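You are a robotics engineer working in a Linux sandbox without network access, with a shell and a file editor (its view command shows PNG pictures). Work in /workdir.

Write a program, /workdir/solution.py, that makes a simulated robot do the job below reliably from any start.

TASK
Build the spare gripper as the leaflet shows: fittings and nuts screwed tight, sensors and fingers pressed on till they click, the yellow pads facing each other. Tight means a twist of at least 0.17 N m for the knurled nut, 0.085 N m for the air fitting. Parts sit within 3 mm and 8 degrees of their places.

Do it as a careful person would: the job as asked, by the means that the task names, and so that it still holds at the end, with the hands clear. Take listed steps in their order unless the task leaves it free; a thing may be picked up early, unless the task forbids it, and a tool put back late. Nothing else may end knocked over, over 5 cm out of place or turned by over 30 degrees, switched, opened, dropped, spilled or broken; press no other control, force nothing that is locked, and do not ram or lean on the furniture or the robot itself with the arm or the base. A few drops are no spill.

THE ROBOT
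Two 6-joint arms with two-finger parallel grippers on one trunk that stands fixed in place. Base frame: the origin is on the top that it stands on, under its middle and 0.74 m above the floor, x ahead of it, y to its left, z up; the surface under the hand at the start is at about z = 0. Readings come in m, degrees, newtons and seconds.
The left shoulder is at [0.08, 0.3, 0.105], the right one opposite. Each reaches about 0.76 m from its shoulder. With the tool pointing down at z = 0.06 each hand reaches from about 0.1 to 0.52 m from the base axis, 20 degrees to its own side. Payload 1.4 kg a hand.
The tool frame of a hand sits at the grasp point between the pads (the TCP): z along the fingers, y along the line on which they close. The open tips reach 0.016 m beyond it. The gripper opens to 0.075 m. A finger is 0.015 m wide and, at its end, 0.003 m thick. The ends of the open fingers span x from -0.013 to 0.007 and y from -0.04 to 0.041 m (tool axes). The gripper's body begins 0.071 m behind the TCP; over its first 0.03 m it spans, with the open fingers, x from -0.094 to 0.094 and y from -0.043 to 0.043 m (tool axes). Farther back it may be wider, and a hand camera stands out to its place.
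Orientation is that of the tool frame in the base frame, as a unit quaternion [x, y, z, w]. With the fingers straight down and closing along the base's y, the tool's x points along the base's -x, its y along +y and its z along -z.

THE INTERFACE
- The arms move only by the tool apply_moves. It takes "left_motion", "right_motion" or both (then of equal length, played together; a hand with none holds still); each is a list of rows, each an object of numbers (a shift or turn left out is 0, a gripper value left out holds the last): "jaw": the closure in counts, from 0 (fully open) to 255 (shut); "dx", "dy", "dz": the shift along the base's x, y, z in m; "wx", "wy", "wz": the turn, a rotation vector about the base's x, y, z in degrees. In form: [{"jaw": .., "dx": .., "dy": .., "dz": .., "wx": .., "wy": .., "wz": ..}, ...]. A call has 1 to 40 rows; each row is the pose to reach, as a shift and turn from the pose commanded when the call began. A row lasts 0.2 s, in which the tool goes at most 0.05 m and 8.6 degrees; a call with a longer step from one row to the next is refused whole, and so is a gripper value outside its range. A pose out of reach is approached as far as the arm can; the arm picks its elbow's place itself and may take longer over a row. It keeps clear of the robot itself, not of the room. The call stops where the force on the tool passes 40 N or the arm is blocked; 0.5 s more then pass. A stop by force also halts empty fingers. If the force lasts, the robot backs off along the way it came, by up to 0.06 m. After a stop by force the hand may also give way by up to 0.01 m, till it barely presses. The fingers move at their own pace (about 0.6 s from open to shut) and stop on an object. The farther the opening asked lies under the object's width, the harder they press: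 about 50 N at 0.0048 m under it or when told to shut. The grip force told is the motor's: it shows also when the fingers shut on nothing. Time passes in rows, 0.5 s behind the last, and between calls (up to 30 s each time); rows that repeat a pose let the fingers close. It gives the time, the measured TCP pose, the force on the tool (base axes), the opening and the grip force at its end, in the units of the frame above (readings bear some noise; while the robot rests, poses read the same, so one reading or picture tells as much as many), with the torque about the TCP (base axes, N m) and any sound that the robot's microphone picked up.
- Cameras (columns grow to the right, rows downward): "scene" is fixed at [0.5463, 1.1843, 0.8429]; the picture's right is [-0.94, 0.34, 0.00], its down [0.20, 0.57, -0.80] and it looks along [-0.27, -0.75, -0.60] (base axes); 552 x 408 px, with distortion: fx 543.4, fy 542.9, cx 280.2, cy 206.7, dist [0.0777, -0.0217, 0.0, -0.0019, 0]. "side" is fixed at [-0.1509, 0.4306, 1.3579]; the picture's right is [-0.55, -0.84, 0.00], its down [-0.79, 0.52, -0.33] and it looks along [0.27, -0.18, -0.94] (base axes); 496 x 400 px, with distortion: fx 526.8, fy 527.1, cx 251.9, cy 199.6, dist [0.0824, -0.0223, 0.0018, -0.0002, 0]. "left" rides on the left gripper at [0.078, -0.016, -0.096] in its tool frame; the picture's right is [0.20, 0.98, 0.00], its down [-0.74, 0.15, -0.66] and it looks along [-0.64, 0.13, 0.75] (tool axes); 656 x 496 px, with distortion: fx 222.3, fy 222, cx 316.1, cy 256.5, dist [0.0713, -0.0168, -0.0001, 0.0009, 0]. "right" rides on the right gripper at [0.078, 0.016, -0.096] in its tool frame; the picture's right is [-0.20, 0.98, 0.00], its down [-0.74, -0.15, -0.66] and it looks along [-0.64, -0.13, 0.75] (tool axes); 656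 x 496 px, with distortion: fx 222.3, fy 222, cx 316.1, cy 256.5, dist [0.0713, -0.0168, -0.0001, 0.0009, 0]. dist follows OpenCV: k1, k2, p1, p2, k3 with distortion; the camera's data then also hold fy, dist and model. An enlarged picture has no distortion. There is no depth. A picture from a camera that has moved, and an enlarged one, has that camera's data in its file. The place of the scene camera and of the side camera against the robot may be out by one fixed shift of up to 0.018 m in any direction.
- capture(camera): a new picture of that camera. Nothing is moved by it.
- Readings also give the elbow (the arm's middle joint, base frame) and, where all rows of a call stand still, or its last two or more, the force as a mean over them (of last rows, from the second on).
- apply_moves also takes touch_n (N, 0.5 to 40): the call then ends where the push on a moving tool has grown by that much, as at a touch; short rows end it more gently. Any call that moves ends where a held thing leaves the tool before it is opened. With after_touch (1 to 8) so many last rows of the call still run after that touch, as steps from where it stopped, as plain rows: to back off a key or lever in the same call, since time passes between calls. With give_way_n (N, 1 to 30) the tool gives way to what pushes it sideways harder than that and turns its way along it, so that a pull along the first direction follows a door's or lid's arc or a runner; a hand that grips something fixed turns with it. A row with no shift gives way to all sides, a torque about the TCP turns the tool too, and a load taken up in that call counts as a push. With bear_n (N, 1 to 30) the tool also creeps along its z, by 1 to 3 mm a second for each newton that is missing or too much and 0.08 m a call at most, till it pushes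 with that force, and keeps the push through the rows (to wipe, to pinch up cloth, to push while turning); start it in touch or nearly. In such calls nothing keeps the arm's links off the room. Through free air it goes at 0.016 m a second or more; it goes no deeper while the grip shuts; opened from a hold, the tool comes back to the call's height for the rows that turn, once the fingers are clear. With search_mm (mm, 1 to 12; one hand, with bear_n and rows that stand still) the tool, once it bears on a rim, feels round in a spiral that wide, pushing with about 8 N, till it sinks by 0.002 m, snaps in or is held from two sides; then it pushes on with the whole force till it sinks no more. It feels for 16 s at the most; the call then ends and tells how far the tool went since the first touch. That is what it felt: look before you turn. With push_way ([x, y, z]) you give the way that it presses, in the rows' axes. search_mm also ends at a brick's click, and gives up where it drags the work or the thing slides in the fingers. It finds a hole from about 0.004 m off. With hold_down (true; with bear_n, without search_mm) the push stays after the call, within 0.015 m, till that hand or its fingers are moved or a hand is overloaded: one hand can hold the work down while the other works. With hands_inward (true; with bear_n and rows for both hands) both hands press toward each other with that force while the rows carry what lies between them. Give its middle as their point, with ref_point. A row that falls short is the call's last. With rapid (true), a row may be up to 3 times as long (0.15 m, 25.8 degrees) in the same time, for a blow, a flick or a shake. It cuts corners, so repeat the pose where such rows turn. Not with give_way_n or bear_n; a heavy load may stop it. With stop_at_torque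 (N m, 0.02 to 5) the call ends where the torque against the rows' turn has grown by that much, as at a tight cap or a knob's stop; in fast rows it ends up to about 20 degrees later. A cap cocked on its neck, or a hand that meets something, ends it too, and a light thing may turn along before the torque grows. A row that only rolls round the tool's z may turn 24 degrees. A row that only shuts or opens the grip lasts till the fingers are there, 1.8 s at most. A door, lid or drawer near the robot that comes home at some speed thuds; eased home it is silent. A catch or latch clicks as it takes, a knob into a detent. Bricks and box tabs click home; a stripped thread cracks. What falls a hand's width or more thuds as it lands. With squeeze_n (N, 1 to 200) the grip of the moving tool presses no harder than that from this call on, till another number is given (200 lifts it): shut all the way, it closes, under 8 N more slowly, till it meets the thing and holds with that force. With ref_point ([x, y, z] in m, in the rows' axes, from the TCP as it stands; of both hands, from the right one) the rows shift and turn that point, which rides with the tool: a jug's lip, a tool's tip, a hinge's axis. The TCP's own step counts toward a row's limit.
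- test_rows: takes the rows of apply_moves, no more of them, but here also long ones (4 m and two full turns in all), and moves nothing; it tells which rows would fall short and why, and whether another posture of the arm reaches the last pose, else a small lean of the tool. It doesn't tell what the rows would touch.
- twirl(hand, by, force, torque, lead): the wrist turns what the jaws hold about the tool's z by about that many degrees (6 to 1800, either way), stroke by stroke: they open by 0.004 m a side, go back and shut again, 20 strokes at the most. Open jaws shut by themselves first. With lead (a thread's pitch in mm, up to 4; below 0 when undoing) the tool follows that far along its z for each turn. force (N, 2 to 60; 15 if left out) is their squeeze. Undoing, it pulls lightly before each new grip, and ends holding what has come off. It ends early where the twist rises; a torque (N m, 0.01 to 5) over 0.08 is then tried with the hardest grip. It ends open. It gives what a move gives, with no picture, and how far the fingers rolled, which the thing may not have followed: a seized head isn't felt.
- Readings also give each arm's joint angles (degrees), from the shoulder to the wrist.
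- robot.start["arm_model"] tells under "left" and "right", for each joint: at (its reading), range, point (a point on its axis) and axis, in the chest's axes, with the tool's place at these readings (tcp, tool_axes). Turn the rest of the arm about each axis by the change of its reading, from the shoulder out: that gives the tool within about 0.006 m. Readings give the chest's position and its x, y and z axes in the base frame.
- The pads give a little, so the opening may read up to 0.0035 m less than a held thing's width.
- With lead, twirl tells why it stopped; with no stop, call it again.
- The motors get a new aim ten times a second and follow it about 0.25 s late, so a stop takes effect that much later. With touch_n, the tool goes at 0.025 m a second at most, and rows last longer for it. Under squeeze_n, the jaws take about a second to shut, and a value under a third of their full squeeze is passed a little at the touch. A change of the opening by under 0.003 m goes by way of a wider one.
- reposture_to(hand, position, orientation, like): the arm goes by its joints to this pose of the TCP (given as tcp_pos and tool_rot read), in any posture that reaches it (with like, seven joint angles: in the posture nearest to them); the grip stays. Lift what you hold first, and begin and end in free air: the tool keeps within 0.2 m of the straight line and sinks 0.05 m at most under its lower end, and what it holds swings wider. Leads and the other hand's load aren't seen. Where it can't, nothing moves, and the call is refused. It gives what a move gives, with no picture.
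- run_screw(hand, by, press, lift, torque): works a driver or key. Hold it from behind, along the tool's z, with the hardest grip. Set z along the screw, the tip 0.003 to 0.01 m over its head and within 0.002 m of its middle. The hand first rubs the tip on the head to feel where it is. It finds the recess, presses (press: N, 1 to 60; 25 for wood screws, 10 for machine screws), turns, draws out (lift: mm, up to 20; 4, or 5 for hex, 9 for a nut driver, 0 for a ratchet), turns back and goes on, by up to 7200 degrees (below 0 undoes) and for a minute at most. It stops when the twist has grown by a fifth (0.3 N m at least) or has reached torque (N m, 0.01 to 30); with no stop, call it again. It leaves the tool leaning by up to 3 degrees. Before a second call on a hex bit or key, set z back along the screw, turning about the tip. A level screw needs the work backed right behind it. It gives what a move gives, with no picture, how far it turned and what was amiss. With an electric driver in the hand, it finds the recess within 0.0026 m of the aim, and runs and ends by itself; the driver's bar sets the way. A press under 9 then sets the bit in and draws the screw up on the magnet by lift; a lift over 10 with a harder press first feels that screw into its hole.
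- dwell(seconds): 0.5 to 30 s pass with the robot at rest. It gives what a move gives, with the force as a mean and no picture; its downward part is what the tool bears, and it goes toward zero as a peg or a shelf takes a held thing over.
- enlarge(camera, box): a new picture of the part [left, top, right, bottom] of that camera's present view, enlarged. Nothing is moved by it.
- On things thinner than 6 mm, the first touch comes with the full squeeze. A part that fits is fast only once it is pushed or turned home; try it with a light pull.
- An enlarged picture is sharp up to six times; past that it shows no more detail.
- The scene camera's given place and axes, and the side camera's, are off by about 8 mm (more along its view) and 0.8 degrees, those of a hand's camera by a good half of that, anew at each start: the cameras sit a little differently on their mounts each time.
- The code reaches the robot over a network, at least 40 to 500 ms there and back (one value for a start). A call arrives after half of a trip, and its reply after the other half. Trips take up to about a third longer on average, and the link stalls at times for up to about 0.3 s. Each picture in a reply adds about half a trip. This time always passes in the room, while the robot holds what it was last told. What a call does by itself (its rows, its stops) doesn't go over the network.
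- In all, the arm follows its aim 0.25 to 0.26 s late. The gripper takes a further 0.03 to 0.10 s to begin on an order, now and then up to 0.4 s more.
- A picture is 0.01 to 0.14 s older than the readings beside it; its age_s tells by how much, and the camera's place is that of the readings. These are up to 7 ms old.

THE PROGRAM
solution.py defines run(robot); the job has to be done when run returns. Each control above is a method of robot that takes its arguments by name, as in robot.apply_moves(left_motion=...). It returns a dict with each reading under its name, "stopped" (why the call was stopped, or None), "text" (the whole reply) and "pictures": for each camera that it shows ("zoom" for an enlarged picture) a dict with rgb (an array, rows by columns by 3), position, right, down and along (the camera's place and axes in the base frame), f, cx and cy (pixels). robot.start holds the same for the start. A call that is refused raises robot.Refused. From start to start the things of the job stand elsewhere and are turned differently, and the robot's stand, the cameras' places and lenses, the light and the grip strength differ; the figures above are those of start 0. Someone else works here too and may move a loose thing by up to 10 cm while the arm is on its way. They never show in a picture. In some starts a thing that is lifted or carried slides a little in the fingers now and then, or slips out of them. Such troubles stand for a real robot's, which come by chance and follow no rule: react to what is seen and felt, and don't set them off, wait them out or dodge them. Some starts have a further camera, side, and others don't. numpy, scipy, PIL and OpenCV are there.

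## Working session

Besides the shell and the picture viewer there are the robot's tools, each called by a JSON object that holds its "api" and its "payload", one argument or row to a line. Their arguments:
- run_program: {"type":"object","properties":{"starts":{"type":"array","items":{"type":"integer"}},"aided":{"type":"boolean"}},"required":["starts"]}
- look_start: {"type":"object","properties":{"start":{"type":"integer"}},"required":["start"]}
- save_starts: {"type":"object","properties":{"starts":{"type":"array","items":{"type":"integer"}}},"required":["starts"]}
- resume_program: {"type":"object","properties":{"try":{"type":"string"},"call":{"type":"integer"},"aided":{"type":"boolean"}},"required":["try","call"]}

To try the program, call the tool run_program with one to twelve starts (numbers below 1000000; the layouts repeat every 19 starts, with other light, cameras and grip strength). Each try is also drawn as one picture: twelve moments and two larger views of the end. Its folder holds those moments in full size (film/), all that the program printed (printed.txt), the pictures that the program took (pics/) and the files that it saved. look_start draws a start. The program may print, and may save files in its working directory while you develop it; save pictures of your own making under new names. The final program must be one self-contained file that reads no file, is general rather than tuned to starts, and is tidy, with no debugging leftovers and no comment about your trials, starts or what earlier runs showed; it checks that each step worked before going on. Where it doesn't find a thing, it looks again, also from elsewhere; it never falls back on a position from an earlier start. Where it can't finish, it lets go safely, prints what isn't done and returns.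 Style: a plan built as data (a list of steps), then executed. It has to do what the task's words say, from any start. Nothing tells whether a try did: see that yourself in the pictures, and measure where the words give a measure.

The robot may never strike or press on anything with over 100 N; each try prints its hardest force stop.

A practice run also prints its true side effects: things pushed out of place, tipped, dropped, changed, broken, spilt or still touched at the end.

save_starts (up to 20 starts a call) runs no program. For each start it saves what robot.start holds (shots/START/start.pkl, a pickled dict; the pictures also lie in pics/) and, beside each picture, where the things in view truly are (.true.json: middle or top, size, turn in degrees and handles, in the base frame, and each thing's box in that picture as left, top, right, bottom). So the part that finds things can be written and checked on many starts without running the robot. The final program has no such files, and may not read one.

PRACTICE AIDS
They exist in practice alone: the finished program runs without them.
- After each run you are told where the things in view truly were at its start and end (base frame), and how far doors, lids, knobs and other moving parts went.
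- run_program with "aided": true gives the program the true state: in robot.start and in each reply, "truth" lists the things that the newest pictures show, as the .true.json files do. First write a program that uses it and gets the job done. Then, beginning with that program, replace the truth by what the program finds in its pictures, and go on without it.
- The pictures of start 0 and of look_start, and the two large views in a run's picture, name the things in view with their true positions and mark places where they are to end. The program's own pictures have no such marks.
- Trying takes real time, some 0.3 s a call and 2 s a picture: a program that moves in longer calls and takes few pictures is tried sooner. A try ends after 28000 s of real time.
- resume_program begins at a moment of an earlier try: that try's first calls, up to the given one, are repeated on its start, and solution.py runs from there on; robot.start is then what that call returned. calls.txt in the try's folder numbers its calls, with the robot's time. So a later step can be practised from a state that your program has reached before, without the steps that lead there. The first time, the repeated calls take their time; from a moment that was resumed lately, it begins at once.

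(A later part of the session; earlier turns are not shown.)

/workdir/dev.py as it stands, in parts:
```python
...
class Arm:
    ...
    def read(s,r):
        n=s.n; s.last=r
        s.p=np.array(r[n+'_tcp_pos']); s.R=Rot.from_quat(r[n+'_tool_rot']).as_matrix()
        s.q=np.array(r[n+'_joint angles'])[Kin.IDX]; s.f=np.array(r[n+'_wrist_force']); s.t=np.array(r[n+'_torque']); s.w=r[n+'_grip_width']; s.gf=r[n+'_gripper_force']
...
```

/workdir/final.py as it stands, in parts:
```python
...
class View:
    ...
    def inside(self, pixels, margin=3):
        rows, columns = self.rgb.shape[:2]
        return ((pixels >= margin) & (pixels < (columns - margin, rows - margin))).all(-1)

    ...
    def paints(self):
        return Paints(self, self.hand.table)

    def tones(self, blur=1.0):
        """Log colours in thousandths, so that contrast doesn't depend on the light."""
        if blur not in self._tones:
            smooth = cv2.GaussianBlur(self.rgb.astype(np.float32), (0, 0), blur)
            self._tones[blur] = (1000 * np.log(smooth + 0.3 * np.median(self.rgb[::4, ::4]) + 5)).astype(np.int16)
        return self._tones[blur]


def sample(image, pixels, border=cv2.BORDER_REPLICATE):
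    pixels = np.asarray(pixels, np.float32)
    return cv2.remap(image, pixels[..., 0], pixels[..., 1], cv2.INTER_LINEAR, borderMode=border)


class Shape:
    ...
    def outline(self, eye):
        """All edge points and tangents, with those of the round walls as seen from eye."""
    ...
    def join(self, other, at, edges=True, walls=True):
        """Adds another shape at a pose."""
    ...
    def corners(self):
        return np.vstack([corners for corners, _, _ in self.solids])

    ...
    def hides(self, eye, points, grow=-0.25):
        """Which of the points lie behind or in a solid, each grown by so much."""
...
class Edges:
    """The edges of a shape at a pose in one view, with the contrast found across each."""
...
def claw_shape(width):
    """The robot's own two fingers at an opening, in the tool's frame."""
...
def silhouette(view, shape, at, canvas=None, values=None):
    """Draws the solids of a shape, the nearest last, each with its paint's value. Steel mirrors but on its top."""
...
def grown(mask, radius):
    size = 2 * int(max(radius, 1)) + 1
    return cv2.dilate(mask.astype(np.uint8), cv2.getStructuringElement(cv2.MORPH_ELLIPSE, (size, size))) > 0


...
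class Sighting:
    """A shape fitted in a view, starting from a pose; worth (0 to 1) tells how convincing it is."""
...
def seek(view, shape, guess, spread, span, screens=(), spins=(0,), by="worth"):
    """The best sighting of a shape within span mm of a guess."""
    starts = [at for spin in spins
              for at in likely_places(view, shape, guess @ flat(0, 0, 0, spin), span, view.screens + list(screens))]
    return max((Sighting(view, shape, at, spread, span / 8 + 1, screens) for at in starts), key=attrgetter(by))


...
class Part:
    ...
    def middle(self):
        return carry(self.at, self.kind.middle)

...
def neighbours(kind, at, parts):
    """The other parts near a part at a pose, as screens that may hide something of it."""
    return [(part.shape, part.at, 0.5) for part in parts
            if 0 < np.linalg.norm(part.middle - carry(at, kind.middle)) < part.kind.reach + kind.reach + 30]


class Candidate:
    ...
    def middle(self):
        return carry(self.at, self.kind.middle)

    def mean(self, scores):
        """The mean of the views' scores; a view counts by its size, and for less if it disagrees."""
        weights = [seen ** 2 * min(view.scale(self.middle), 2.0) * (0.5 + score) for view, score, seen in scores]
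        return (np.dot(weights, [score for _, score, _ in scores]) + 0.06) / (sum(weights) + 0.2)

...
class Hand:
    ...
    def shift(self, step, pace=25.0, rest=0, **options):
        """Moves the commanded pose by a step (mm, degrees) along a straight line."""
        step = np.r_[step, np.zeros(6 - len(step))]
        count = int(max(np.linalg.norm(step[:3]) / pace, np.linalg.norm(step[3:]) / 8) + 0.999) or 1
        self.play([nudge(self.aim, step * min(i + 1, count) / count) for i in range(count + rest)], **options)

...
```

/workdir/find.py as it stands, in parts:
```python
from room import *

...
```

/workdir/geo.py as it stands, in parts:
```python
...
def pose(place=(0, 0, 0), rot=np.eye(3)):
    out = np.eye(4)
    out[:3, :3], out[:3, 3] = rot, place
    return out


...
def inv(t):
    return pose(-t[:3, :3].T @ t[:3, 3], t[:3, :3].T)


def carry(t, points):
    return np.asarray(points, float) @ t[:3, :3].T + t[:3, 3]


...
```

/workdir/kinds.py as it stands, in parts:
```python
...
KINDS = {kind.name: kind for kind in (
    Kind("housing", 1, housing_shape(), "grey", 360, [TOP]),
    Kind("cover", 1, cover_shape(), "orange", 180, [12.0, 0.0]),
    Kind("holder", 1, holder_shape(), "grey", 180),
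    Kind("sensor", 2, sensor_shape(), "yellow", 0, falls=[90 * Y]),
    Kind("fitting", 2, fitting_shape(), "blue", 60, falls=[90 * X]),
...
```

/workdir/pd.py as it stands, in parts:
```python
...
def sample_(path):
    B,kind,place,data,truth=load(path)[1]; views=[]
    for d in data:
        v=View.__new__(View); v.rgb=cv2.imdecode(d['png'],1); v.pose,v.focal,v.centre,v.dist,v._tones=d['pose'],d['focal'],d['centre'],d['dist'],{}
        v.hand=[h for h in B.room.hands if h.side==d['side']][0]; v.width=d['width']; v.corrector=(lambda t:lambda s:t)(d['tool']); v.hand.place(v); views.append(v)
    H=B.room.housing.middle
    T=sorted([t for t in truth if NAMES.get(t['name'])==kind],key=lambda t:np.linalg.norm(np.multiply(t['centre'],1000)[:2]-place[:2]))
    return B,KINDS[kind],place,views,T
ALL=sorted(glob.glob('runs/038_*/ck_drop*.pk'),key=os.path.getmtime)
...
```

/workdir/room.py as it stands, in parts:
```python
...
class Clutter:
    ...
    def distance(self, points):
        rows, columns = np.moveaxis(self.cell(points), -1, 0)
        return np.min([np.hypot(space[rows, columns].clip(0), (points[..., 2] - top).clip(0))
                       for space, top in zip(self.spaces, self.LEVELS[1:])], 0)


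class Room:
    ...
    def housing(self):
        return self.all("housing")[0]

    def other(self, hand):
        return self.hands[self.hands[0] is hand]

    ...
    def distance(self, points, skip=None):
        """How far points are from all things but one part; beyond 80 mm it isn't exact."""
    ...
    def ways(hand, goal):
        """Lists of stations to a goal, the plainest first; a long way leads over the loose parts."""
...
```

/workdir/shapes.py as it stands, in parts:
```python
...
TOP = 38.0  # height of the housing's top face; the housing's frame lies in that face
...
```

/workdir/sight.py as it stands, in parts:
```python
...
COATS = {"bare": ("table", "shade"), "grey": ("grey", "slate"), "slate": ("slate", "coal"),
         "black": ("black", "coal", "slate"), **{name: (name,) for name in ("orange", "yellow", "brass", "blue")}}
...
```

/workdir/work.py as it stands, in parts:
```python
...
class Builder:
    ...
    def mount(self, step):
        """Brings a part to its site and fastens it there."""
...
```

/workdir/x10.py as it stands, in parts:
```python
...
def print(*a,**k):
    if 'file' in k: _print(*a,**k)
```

View /workdir/v/a.png

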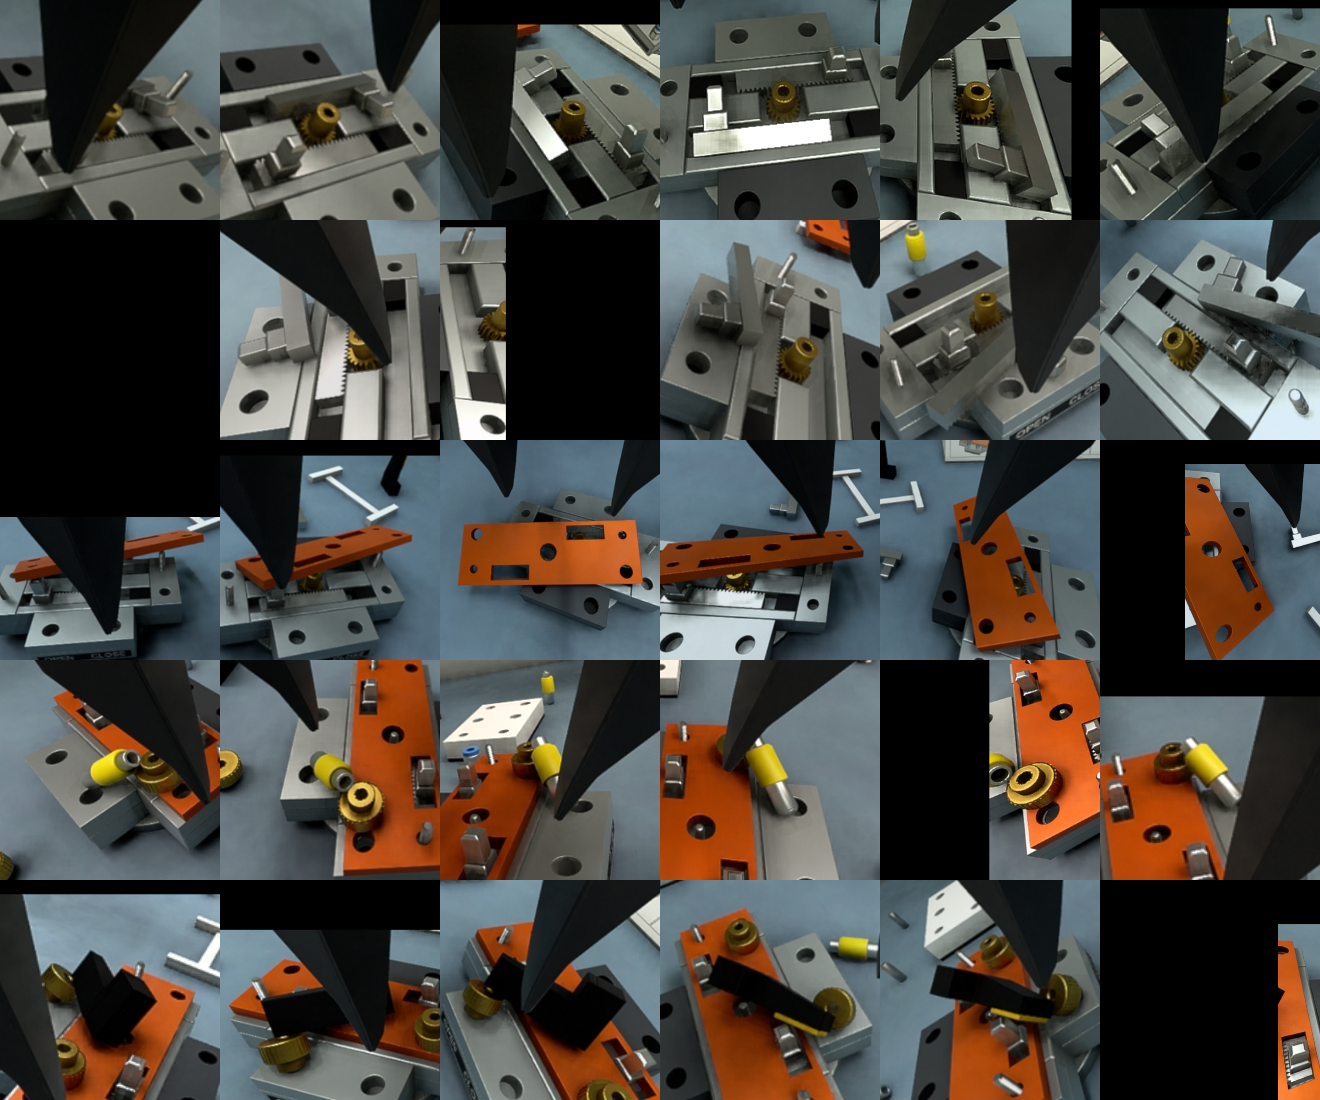

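```bash
cd /workdir && cat geo.py | sed -n 1,73p; cat > tumble.py <<'E'
from room import *


def shaken(poses, random, shift, angle):
    """Poses shifted and turned at random about their origins, by about so much (for each or for all)."""
    poses, noise = poses.copy(), random.normal(size=(2, len(poses), 3))
    poses[:, :3, 3] += noise[0] * shift
    poses[:, :3, :3] = Rotation.from_rotvec(noise[1] * angle, degrees=True).as_matrix() @ poses[:, :3, :3]
    return poses


class Tumble:
    """The search for a part that lies anyhow, on other things or against them. Its poses have the origin in the part's middle."""

    def __init__(self, kind, views, room, random):
        self.kind, self.views, self.room, self.random = kind, views, room, random
        shape, coats = kind.shape, kind.stances[0].coats
        cloud = random.uniform(shape.corners().min(0), shape.corners().max(0), (4000, 3))
        self.body = cloud[shape.distance(cloud, coats) < -0.3][:24] - kind.middle
        self.ways = Rotation.random(150, random_state=0).apply(Z)
        self.edges = np.array([self.seen_from(kind.middle + 250 * way) for way in self.ways], np.float32)
        self.maps = [self.signs(view, coats) for view in views]

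    def seen_from(self, eye):
        points, tangents = self.kind.shape.outline(eye)
        shown = np.flatnonzero(~self.kind.shape.hides(eye, points))
        shown = shown[np.linspace(0, len(shown) - 1, 40).astype(int)]
        return points[shown] - self.kind.middle, points[shown] + tangents[shown] - self.kind.middle

    def signs(self, view, coats):
        """For each pixel: the part's paint, the grain of the edges that no known part explains, and whether it counts."""
        alike, lines = np.zeros((2, *view.rgb.shape[:2]), np.uint8)
        for part in self.room.parts:
            silhouette(view, part.shape, part.at, alike, {coat: int(coat in LIKE[coats[0]]) for coat in [*COATS, "steel", "chrome"]})
            lines[tuple(Edges(view, part.shape, part.at, 2).pixels.round().astype(int).T[::-1])] = 1
        paint = sum(map(view.paints.share, coats)) * (1 - 0.6 * grown(alike, 2))
        maps = np.dstack([paint, grain(view.tones(), 1.0) * ~grown(lines, 2)[..., None], np.ones(paint.shape)])
        return (maps * view.paints.free[..., None]).astype(np.float32)

    def scores(self, poses, blur):
        totals = np.zeros((4, len(poses)))
        for view, maps in zip(self.views, self.maps):
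            maps = cv2.GaussianBlur(maps, (0, 0), blur)
            seen = (inv(view.pose) @ poses).astype(np.float32)
            cameras = np.float32(np.c_[np.r_[np.diag(view.focal), [[0, 0]]], np.r_[view.centre, 1]]) @ seen[:, :3]
            edges = self.edges[(-(seen[:, None, :3, 3] @ seen[:, :3, :3])[:, 0] @ self.ways.T).argmax(1)]
            body, start, end = (points @ cameras[:, :, :3].transpose(0, 2, 1) + cameras[:, None, :, 3]
                                for points in (np.float32(self.body), edges[:, 0], edges[:, 1]))
            body, start, end = (points[..., :2] / points[..., 2:].clip(30) for points in (body, start, end))
            (u, v), inside, rim = np.moveaxis(end - start, -1, 0), *(sample(maps, p, cv2.BORDER_CONSTANT) for p in (body, start))
            along = (rim[..., 1] * (v * v - u * u) - rim[..., 2] * 2 * u * v) / (u * u + v * v + 0.05)
            totals += [inside[..., 0].mean(1), inside[..., 3].mean(1), along.mean(1), rim[..., 3].mean(1)]
        return totals[0] / (totals[1] + 0.7) + 2 * totals[2] / (totals[3] + 0.7)

    def throws(self, area, count):
        """Random poses of the part on the table and on the things in an area: in one of its stances, or leaning."""
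        random, kind = self.random, self.kind
        feet = np.c_[random.uniform(area[::2], area[1::2], (6 * count, 2)), random.choice((0, 12, 26, TOP, TOP + 8), 6 * count)]
        near = self.room.distance(feet)
        feet = feet[(np.abs(near) < 1.5) | (feet[:, 2] == 0) & (near > 0) & (random.random(len(feet)) < 0.2)]
        rests = np.array([stance.rest @ pose(kind.middle) for stance in kind.stances])
        poses = rests[random.integers(len(rests), size=len(feet))]
        poses[:, :3, :3] = Rotation.from_rotvec(np.outer(random.uniform(0, 7, len(feet)), Z)).as_matrix() @ poses[:, :3, :3]
        poses[:, :2, 3] = 0
        poses[:, :3, 3] += feet
        leaning = random.random((len(feet), 1)) < 0.5
        poses[:, 2, 3] += 8 * leaning[:, 0]
        return shaken(poses, random, 8 * leaning, 25 * leaning)

    def search(self, area):
        poses = [self.throws(area, 20000) for _ in range(12)]
        scores = np.concatenate([self.scores(some[:30000], 2.0) for some in poses])
        poses = np.concatenate([some[:30000] for some in poses])
        self.count = len(poses)
        poses = poses[np.argsort(-scores)[:3000]]
        for size, keep, blur in zip(np.geomspace(1, 0.06, 22), np.geomspace(1500, 30, 22).astype(int), np.geomspace(2.5, 1, 22)):
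            brood = np.repeat(poses[:keep], 12000 // keep, 0)
            share = size * self.random.random((len(brood), 1)) * (np.arange(len(brood)) % (12000 // keep) > 0)[:, None]
            brood = shaken(brood, self.random, 6 * share, 300 / self.kind.reach ** 0.8 * share)
            scores = self.scores(brood, blur).reshape(keep, -1)
            order = np.argsort(-scores.max(1))
            poses, scores = brood.reshape(keep, -1, 4, 4)[order, scores.argmax(1)[order]], scores.max(1)[order]
        return [(score, at @ pose(-self.kind.middle)) for score, at in zip(scores, poses)]


LIKE = {"orange": ("orange",), "yellow": ("yellow",), "blue": ("blue",), "brass": ("brass",), "black": ("black", "slate", "yellow"),
        "steel": ("grey", "slate", "steel", "chrome")}


def grain(tones, blur):
    dx, dy = (cv2.Sobel(tones, cv2.CV_32F, k, 1 - k, scale=0.001) for k in (1, 0))
    xx, xy, yy = (cv2.GaussianBlur(cv2.transform(p, np.ones((1, 3))), (0, 0), blur) for p in (dx * dx, dx * dy, dy * dy))
    return cv2.merge([xx - yy, 2 * xy]) / (xx + yy + 0.03)[..., None]
E
cat > t92.py <<'E'
import sys,time
from pd import *
exec(open('tumble.py').read().replace('from room import *',''))
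def tilt(at): return np.degrees(np.arccos(at[2,2].clip(-1,1)))
def steady(views,housing):
    for v in views:
        s=seek(v,housing.shape,housing.at,(3,3,3,1,1,3),8,by='match')
        if s.match>0.4: v.pose=housing.at@inv(s.relative); v.tool=v.pose@inv(v.hand.mount()); v.screens=[(claw_shape(round(v.width)),v.tool,0.6)]
        v.hm=s.match
sel=sys.argv[1:]
for p in sorted(ALL):
    if sel and not any(s in p for s in sel): continue
    B,kind,place,views,T=sample_(p); c=np.multiply(T[0]['centre'],1000); H=B.room.housing
    if np.abs(c-H.middle)[:2].max()>110: continue
    t0=time.process_time(); steady(views,H); x,y,_=H.middle
    tb=Tumble(kind,views,B.room,np.random.default_rng(0)); res=tb.search((x-110,x+110,y-110,y+110))
    s,at=res[0]; d=carry(at,kind.middle)-c
    print(p[14:-3],kind.name,'true',c,T[0]['tilt'],'| score %.2f'%s,d.round(1),'tilt %.0f'%tilt(at),'OK' if np.linalg.norm(d)<5.5 and abs(tilt(at)-T[0]['tilt'])<12 else '--',tb.count,'%.0fs'%(time.process_time()-t0),flush=True)
    pickle.dump(res,open('v/tb_'+p[14:-3].replace('/','_')+'.pk','wb'))
E
(OMP_NUM_THREADS=1 python3 t92.py 328 329 330 331 333 > v/o1.txt 2>&1 & OMP_NUM_THREADS=1 python3 t92.py 332 335 336 338 339 > v/o2.txt 2>&1; wait); cat v/o1.txt v/o2.txt
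```

```text
from collections import namedtuple
from contextlib import suppress
from functools import cached_property, lru_cache
from operator import attrgetter
from typing import NamedTuple

import cv2
import numpy as np
from scipy.spatial import ConvexHull
from scipy.spatial.transform import Rotation

X, Y, Z = np.eye(3)


def unit(v):
    return np.asarray(v, float) / max(np.linalg.norm(v), 1e-12)


def turn(vector):
    """Rotation matrix of a rotation vector in degrees."""
    return cv2.Rodrigues(np.radians(np.asarray(vector, float)))[0]


def angles(rot):
    """Rotation vector in degrees of a rotation matrix."""
    return np.degrees(Rotation.from_matrix(rot[:3, :3]).as_rotvec())


def pose(place=(0, 0, 0), rot=np.eye(3)):
    out = np.eye(4)
    out[:3, :3], out[:3, 3] = rot, place
    return out


def flat(x, y, z=0.0, yaw=0.0):
    return pose((x, y, z), turn(Z * yaw))


def inv(t):
    return pose(-t[:3, :3].T @ t[:3, 3], t[:3, :3].T)


def carry(t, points):
    return np.asarray(points, float) @ t[:3, :3].T + t[:3, 3]


def nudge(t, step):
    """The pose shifted by step[:3] and turned about its own origin by step[3:], in outer axes."""
    return pose(t[:3, 3] + step[:3], turn(step[3:]) @ t[:3, :3])


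def gap(a, b):
    """The step that nudges pose b onto pose a."""
    return np.r_[a[:3, 3] - b[:3, 3], angles(a[:3, :3] @ b[:3, :3].T)]


def wrap(angle, period=360):
    return (angle + period / 2) % period - period / 2


def yaw_of(t):
    return np.degrees(np.arctan2(t[1, 0] - t[0, 1], t[0, 0] + t[1, 1]))


def squared(matrix):
    u, _, vt = np.linalg.svd(matrix)
    return u @ vt


def near(tools, tool, distance, angle):
    """Which tool poses are within a distance and an angle of one."""
    cosine = (np.einsum("...ij,ij", tools[..., :3, :3], tool[:3, :3]) - 1) / 2
    return (np.linalg.norm(tools[..., :3, 3] - tool[:3, 3], axis=-1) < distance) & (cosine > np.cos(np.radians(angle)))
328/ck_drop4 rack true [376. 217.  43.] 65 | score 1.36 [164.   18.5 -10.8] tilt 65 -- 340241 33s
328/ck_drop5 dowel true [423. 150.  52.] 0 | score 1.32 [0.2 5.5 1. ] tilt 2 -- 340844 32s
328/ck_drop7 cover true [397. 239.  54.] 13 | score 1.77 [-0.3  6.1  0.7] tilt 13 -- 340637 32s
329/ck_drop4 rack true [ 349. -179.   44.] 0 | score 1.11 [-30.8  25.3   0.7] tilt 95 -- 341394 34s
329/ck_drop5 dowel true [ 328. -249.   43.] 89 | score 1.23 [  0.9 120.6   8.4] tilt 95 -- 341175 32s
329/ck_drop7 cover true [ 254. -119.    4.] 180 | score 1.55 [ 1.  -0.7  0. ] tilt 0 -- 340492 33s
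330/ck_drop10 sensor true [321. 173.  70.] 0 | score 1.43 [-0.6 -1.5  0.7] tilt 2 OK 360000 31s
330/ck_drop11 sensor true [339. 174.  54.] 90 | score 1.37 [-0.4 -0.8  1. ] tilt 92 OK 360000 29s
330/ck_drop13 finger true [354. 204.  80.] 0 | score 1.62 [ 0.1 -1.   0.7] tilt 1 OK 360000 31s
330/ck_drop9 nut true [236. 109.   9.] 180 | score 1.57 [-0.5 -2.7  0.4] tilt 170 OK 360000 32s
331/ck_drop4 rack true [188.  33.  56.] 0 | score 0.95 [-1.1  1.5  0.1] tilt 1 OK 340565 32s
331/ck_drop5 dowel true [250.   0.  40.] 0 | score 0.95 [-205.9   -4.    -9.7] tilt 2 -- 341392 33s
331/ck_drop7 cover true [211.  29.  61.] 7 | score 1.79 [-0.6  0.9  0.4] tilt 6 OK 340641 34s
333/ck_drop7 cover true [282. 314.  55.] 26 | score 1.87 [-0.9 -0.7 -0.2] tilt 25 OK 340288 37s
332/ck_drop10 sensor true [263.  76.   8.] 90 | score 1.31 [-1.9  1.4  0.6] tilt 89 OK 360000 34s
332/ck_drop11 sensor true [398.  67.  62.] 0 | score 1.44 [-0.6  2.5  0.5] tilt 3 OK 360000 35s
332/ck_drop13 finger true [348. 119.  67.] 89 | score 1.52 [-1.8  2.1 -0.3] tilt 89 OK 360000 33s
332/ck_drop8 nut true [347.  54.  55.] 180 | score 1.49 [-1.2  2.   0.3] tilt 176 OK 360000 33s
332/ck_drop9 nut true [315. 133.  46.] 32 | score 1.71 [-1.6  2.6  1.2] tilt 30 OK 360000 33s
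335/ck_drop0 fitting true [327. 149.  47.] 90 | score 1.10 [-0.5 -0.6  1. ] tilt 91 OK 331727 30s
335/ck_drop2 pinion true [326. 175.  51.] 0 | score 1.47 [-1.4 -0.5  0.7] tilt 1 OK 331975 28s
335/ck_drop3 rack true [330. 220.  56.] 0 | score 0.89 [11.2  2.5 -7.4] tilt 83 -- 331601 28s
336/ck_drop7 cover true [266.  85.  42.] 0 | score 1.49 [ 2.4 -0.2 -0.5] tilt 0 OK 348464 32s
338/ck_drop4 rack true [355.  20.  42.] 69 | score 1.05 [-0.9 -1.3  0.2] tilt 75 OK 340712 32s
338/ck_drop5 dowel true [427.  38.   5.] 90 | score 1.05 [-94.3 -35.   38.3] tilt 113 -- 340793 33s
338/ck_drop7 cover true [341.  48.  53.] 24 | score 1.70 [ 0.  -0.8 -0.4] tilt 23 OK 340793 32s
339/ck_drop10 sensor true [295.  35.  55.] 56 | score 1.44 [0.1 2.1 1.5] tilt 58 OK 360000 34s
339/ck_drop12 finger true [350.  71.  56.] 86 | score 1.52 [0.9 1.9 0.7] tilt 87 OK 360000 39s
339/ck_drop13 finger true [276. 156.  10.] 86 | score 1.87 [-1.   2.7  0.2] tilt 88 OK 360000 34s
339/ck_drop8 nut true [313.  14.  55.] 180 | score 1.35 [-0.7  1.7  0.7] tilt 172 OK 360000 33s
339/ck_drop9 nut true [313.  14.  55.] 180 | score 1.13 [0.8 1.3 0.1] tilt 176 OK 360000 32s
```

```bash
cd /workdir && cat > tumble.py <<'E'
from room import *

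ALIKE = {"black": ("black", "slate", "yellow"), "steel": ("grey", "slate", "steel", "chrome")}  # paints taken for one another
LEDGES = (0, 12, 26, TOP, TOP + 8)  # the heights of the level faces on which a part can land


def shaken(poses, random, shift, angle):
    """Poses shifted and turned at random about their origins, each by about so much."""
    poses, noise = poses.copy(), random.normal(size=(2, len(poses), 3))
    poses[:, :3, 3] += noise[0] * shift[:, None]
    poses[:, :3, :3] = Rotation.from_rotvec(noise[1] * angle[:, None], degrees=True).as_matrix() @ poses[:, :3, :3]
    return poses


def moved(poses, points):
    return points @ poses[:, :3, :3].transpose(0, 2, 1) + poses[:, None, :3, 3]


class Tumble:
    """The search for a part that lies anyhow, on other things or against them: random poses of its middle are bred."""
    CELL = 3

    def __init__(self, kind, views, room, area, random):
        self.kind, self.views, self.area, self.random = kind, views, np.array(area), random
        shape, coats = kind.shape, kind.stances[0].coats
        cloud = random.uniform(shape.corners().min(0), shape.corners().max(0), (4000, 3))
        self.body = np.float32(cloud[shape.distance(cloud, coats) < -0.3][:24] - kind.middle)
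        self.ways = Rotation.random(150, random_state=0).apply(Z)
        self.edges = np.float32([self.edges_from(kind.middle + 250 * way) for way in self.ways])
        self.maps = [self.signs(view, coats, room.parts) for view in views]
        x0, x1, y0, y1 = self.area + (-60, 60, -60, 60)
        grid = np.moveaxis(np.mgrid[x0:x1:self.CELL, y0:y1:self.CELL, -6:120:self.CELL], 0, -1)
        self.corner = grid[0, 0, 0]
        self.space = np.where(room.clutter.distance(grid) > 0, np.minimum(room.distance(grid), grid[..., 2]), -5)

    def edges_from(self, eye):
        """Short pieces of the edges that show from a place."""
        points, tangents = self.kind.shape.outline(eye)
        shown = np.flatnonzero(~self.kind.shape.hides(eye, points))
        shown = shown[np.linspace(0, len(shown) - 1, 40).astype(int)]
        return np.array([points[shown], points[shown] + tangents[shown]]) - self.kind.middle

    @staticmethod
    def signs(view, coats, parts):
        """For each pixel: the paint and the grain of the edges, both as far as no known part explains them, and its weight."""
        alike, lines = np.zeros((2, *view.rgb.shape[:2]), np.uint8)
        values = {coat: int(coat in ALIKE.get(coats[0], coats)) for coat in (*COATS, "steel", "chrome")}
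        for part in parts:
            silhouette(view, part.shape, part.at, alike, values)
            lines[tuple(Edges(view, part.shape, part.at, 2).pixels.round().astype(int).T[::-1])] = 1
        paint = sum(map(view.paints.share, coats)) * (1 - 0.6 * grown(alike, 2))
        maps = np.dstack([paint, grain(view.tones(), 1.0) * ~grown(lines, 2)[..., None], np.ones(paint.shape)])
        return np.float32(maps * view.paints.free[..., None])

    def gaps(self, points):
        """How far points are from the table and the known things; negative inside."""
        cells = np.clip(((points - self.corner) / self.CELL).round().astype(int), 0, np.subtract(self.space.shape, 1))
        return self.space[tuple(np.moveaxis(cells, -1, 0))]

    def scores(self, poses, blur):
        totals = np.zeros((4, len(poses)))
        for view, maps in zip(self.views, self.maps):
            maps, seen = cv2.GaussianBlur(maps, (0, 0), blur), np.float32(inv(view.pose) @ poses)
            edges = self.edges[((seen[:, None, :3, 3] @ seen[:, :3, :3])[:, 0] @ self.ways.T).argmin(1)]
            body, start, end = (local[..., :2] / local[..., 2:].clip(30) * np.float32(view.focal) + np.float32(view.centre)
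                                for local in (moved(seen, points) for points in (self.body, edges[:, 0], edges[:, 1])))
            inside, rim = (sample(maps, pixels, cv2.BORDER_CONSTANT) for pixels in (body, start))
            u, v = np.moveaxis(end - start, -1, 0)
            along = (rim[..., 1] * (v * v - u * u) - rim[..., 2] * 2 * u * v) / (u * u + v * v + 0.05)
            totals += [inside[..., 0].mean(1), inside[..., 3].mean(1), along.mean(1), rim[..., 3].mean(1)]
        sunk = (self.gaps(moved(poses, self.body)) < -1.5).mean(1)
        aloft = self.gaps(moved(poses, self.edges[:3, 0, ::2].reshape(-1, 3))).min(1) - 4
        astray = np.abs(poses[:, :2, 3] - poses[:, :2, 3].clip(self.area[::2], self.area[1::2])).max(1)
        return totals[0] / (totals[1] + 0.7) + 2 * totals[2] / (totals[3] + 0.7) - sunk - 0.03 * (aloft.clip(0) + astray)

    def throws(self):
        """Random poses on the table and on the things in the area: in one of the part's stances, or leaning."""
        random = self.random
        feet = np.c_[random.uniform(self.area[::2], self.area[1::2], (200000, 2)), random.choice(LEDGES, 200000)]
        feet = feet[(np.abs(self.gaps(feet)) < 2) & (random.random(len(feet)) < np.where(feet[:, 2], 1, 0.2))][:30000]
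        rests = np.array([stance.rest @ pose(self.kind.middle) for stance in self.kind.stances])
        poses, leaning = rests[random.integers(len(rests), size=len(feet))], random.random(len(feet)) < 0.5
        poses[:, :3, :3] = Rotation.from_rotvec(np.outer(random.uniform(0, 7, len(feet)), Z)).as_matrix() @ poses[:, :3, :3]
        poses[:, :3, 3] = feet + np.outer(poses[:, 2, 3] + 8 * leaning, Z)
        return shaken(poses, random, 8 * leaning, 25 * leaning)

    def best(self):
        """The likeliest poses of the part at different places, each with its score, the best first."""
        poses = [self.throws() for _ in range(12)]
        scores, poses = np.concatenate([self.scores(some, 2.0) for some in poses]), np.concatenate(poses)
        for size, count, blur in np.geomspace((1, 1500, 2.5), (0.06, 30, 1), 22):
            order = np.argsort(-scores)
            places = np.c_[poses[order, :3, 3] / 4, poses[order, 2, :3] * 3].round()
            parents = poses[order[np.sort(np.unique(places, axis=0, return_index=True)[1])[:int(count)]]]
            shares = size * self.random.random((len(parents), 12000 // len(parents)))
            shares[:, 0] = 0
            brood = shaken(np.repeat(parents, shares.shape[1], 0), self.random, 6 * shares.ravel(),
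                           300 / self.kind.reach ** 0.8 * shares.ravel())
            scores = self.scores(brood, blur).reshape(shares.shape)
            poses, scores = brood.reshape(*shares.shape, 4, 4)[range(len(parents)), scores.argmax(1)], scores.max(1)
        return [(scores[i], poses[i] @ pose(-self.kind.middle)) for i in np.argsort(-scores)]


def grain(tones, blur):
    dx, dy = (cv2.Sobel(tones, cv2.CV_32F, k, 1 - k, scale=0.001) for k in (1, 0))
    xx, xy, yy = (cv2.GaussianBlur(cv2.transform(p, np.ones((1, 3))), (0, 0), blur) for p in (dx * dx, dx * dy, dy * dy))
    return cv2.merge([xx - yy, 2 * xy]) / (xx + yy + 0.03)[..., None]
E
cat > t92.py <<'E'
import sys,time
from pd import *
exec(open('tumble.py').read().replace('from room import *',''))
def tilt(at): return np.degrees(np.arccos(at[2,2].clip(-1,1)))
def steady(views,housing):
    for v in views:
        s=seek(v,housing.shape,housing.at,(3,3,3,1,1,3),8,by='match')
        if s.match>0.4: v.pose=housing.at@inv(s.relative); v.tool=v.pose@inv(v.hand.mount()); v.screens=[(claw_shape(round(v.width)),v.tool,0.6)]
        v.hm=s.match
for a in sys.argv[1:]:
    n,i,*other=a.split('/'); p=f'runs/038_start{n}/ck_drop{i}.pk'
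    B,kind,place,views,T=sample_(p); H=B.room.housing; C=[np.multiply(t['centre'],1000) for t in T]
    if other: kind=KINDS[other[0]]
    t0=time.process_time(); steady(views,H); x,y,_=H.middle
    tb=Tumble(kind,views,B.room,(x-110,x+110,y-110,y+110),np.random.default_rng(0)); res=tb.best(); out=[]; seen=[]
    for s,at in res:
        m=carry(at,kind.middle)
        if any(np.linalg.norm(m-q)<10 for q in seen) or len(seen)>2: continue
        seen.append(m); j=np.argmin([np.linalg.norm(m-c) for c in C])
        S=[Sighting(v,kind.shape,at,(1,1,1,2,2,2),1.5,neighbours(kind,at,B.room.parts)) for v in views]; S=[q for q in S if q.seen>0.6]
        out.append('%.2f m%.2f p%.2f %s t%.0f%s'%(s,np.mean([q.match for q in S] or [0]),np.mean([q.proof for q in S] or [0]),carry(inv(H.at),m).round().astype(int),tilt(at),' OK' if not other and np.linalg.norm(m-C[j])<7.5 and abs(tilt(at)-T[j]['tilt'])<13 else ''))
    print(a,kind.name,' | '.join(out),'%.0fs'%(time.process_time()-t0),flush=True)
    pickle.dump(res,open('v/tb_'+a.replace('/','_')+'.pk','wb'))
E
export OMP_NUM_THREADS=1; (python3 t92.py 328/4 328/5 329/4 329/5 331/4 331/5 335/0/rack 335/0/dowel 333/4/dowel 330/8/sensor 330/8/finger 333/4/cover 333/7 > v/o1.txt 2>&1 & python3 t92.py 335/3 338/4 338/5 333/4 334/7/rack 334/7/dowel 334/7/nut 334/7/finger 335/0 332/8 332/13 339/10 336/7 > v/o2.txt 2>&1; wait); cat v/o1.txt v/o2.txt | sed -E 's/ +/ /g'
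```

```text
Still running in the background as job /tmp/bash_jobs.1000/b1ba60c8a502 (pid 12130).
```

```bash
cd /workdir && cat v/o1.txt v/o2.txt | sed -E 's/ +/ /g'
```

```text
328/4 rack 0.92 m0.90 p0.66 [14 8 5] t67 OK | 0.84 m0.00 p0.00 [16 28 19] t22 | 0.83 m0.00 p0.00 [20 13 -3] t124 52s
328/5 dowel 1.30 m0.70 p0.69 [-36 -59 15] t178 | 0.99 m0.00 p0.00 [-9 22 4] t116 | 0.92 m0.59 p0.50 [38 23 9] t97 51s
329/4 rack 1.10 m0.61 p0.63 [-29 -53 7] t95 OK | 0.85 m0.43 p0.49 [-32 -39 21] t8 | 0.85 m0.48 p0.49 [-36 -29 8] t92 59s
329/5 dowel 1.12 m0.41 p0.41 [-56 -47 13] t93 49s
331/4 rack 0.95 m0.66 p0.60 [23 33 18] t1 OK | 0.79 m0.00 p0.00 [22 22 4] t99 | 0.78 m0.00 p0.00 [23 43 1] t104 49s
331/5 dowel 0.92 m0.45 p0.40 [ 0 37 11] t105 | 0.76 m0.00 p0.00 [ 5 34 2] t96 | 0.76 m0.46 p0.49 [52 26 19] t19 54s
335/0/rack rack 0.87 m0.00 p0.00 [19 30 -7] t144 | 0.87 m0.42 p0.42 [12 12 12] t48 | 0.82 m0.28 p0.29 [12 31 9] t44 57s
335/0/dowel dowel 0.89 m0.00 p0.00 [-13 -25 3] t92 | 0.84 m0.58 p0.55 [-28 -25 3] t89 | 0.83 m0.00 p0.00 [30 23 -1] t87 46s
333/4/dowel dowel 1.08 m0.48 p0.44 [ 20 132 -24] t82 | 0.94 m0.41 p0.35 [ 18 123 -21] t40 | 0.84 m0.00 p0.00 [ 13 -18 0] t104 43s
330/8/sensor sensor 0.45 m0.19 p0.16 [-19 -77 -12] t140 | 0.40 m0.24 p0.17 [ -8 -82 -2] t138 | 0.38 m0.00 p0.00 [-15 -73 -22] t46 46s
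330/8/finger finger 0.79 m0.21 p0.21 [ 5 -79 -13] t120 | 0.73 m0.14 p0.16 [ 8 -82 -3] t123 | 0.72 m0.19 p0.16 [ -8 -89 11] t132 52s
333/4/cover cover 0.48 m0.32 p0.25 [16 -2 28] t57 | 0.47 m0.00 p0.00 [-1 9 17] t48 | 0.46 m0.00 p0.00 [-43 -4 21] t55 55s
333/7 cover 1.87 m0.83 p0.85 [25 25 17] t25 OK | 1.46 m0.42 p0.42 [34 29 15] t33 | 1.41 m0.44 p0.43 [15 23 22] t33 52s
335/3 rack 0.89 m0.00 p0.00 [-41 -18 5] t159 | 0.89 m0.00 p0.00 [-38 -5 11] t84 | 0.82 m0.00 p0.00 [ 22 30 -10] t136 52s
338/4 rack 1.05 m0.00 p0.00 [13 8 4] t75 OK | 0.98 m0.00 p0.00 [ 4 17 -4] t139 | 0.95 m0.00 p0.00 [ 9 16 15] t24 52s
338/5 dowel 1.06 m0.46 p0.43 [-11 20 5] t112 | 1.04 m0.54 p0.38 [11 21 8] t93 | 1.04 m0.51 p0.47 [34 22 9] t87 56s
333/4 rack 0.89 m0.00 p0.00 [ 4 19 -5] t158 | 0.85 m0.25 p0.18 [ 26 125 -16] t87 | 0.85 m0.21 p0.17 [ 29 126 -29] t149 50s
334/7/rack rack 0.77 m0.00 p0.00 [ 5 22 15] t8 | 0.73 m0.00 p0.00 [ 2 -11 -1] t118 | 0.73 m0.00 p0.00 [-13 -28 -9] t143 54s
334/7/dowel dowel 0.88 m0.00 p0.00 [-15 20 6] t128 | 0.76 m0.00 p0.00 [ 5 -17 0] t89 | 0.74 m0.00 p0.00 [-13 -17 0] t88 58s
334/7/nut nut 0.60 m0.00 p0.00 [5 1 9] t168 | 0.52 m0.00 p0.00 [-5 0 6] t151 57s
334/7/finger finger 0.72 m0.00 p0.00 [35 -5 28] t31 | 0.65 m0.00 p0.00 [20 0 18] t54 | 0.64 m0.00 p0.00 [-20 14 20] t71 46s
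335/0 fitting 1.10 m0.67 p0.58 [ 32 -34 10] t91 OK | 0.78 m0.00 p0.00 [38 -6 3] t63 43s
332/8 nut 1.49 m0.72 p0.60 [ 50 -15 17] t177 OK 50s
332/13 finger 1.52 m0.67 p0.64 [-15 -19 29] t88 OK | 1.14 m0.00 p0.00 [ -9 -24 16] t85 | 1.13 m0.00 p0.00 [-16 -15 14] t96 54s
339/10 sensor 1.43 m0.72 p0.70 [ 34 -39 19] t57 OK | 1.07 m0.55 p0.53 [ 41 -34 23] t120 52s
336/7 cover 1.41 m0.00 p0.00 [3 0 3] t1 OK | 1.20 m0.48 p0.32 [13 0 3] t10 | 1.20 m0.27 p0.39 [-9 2 6] t6 54s
```

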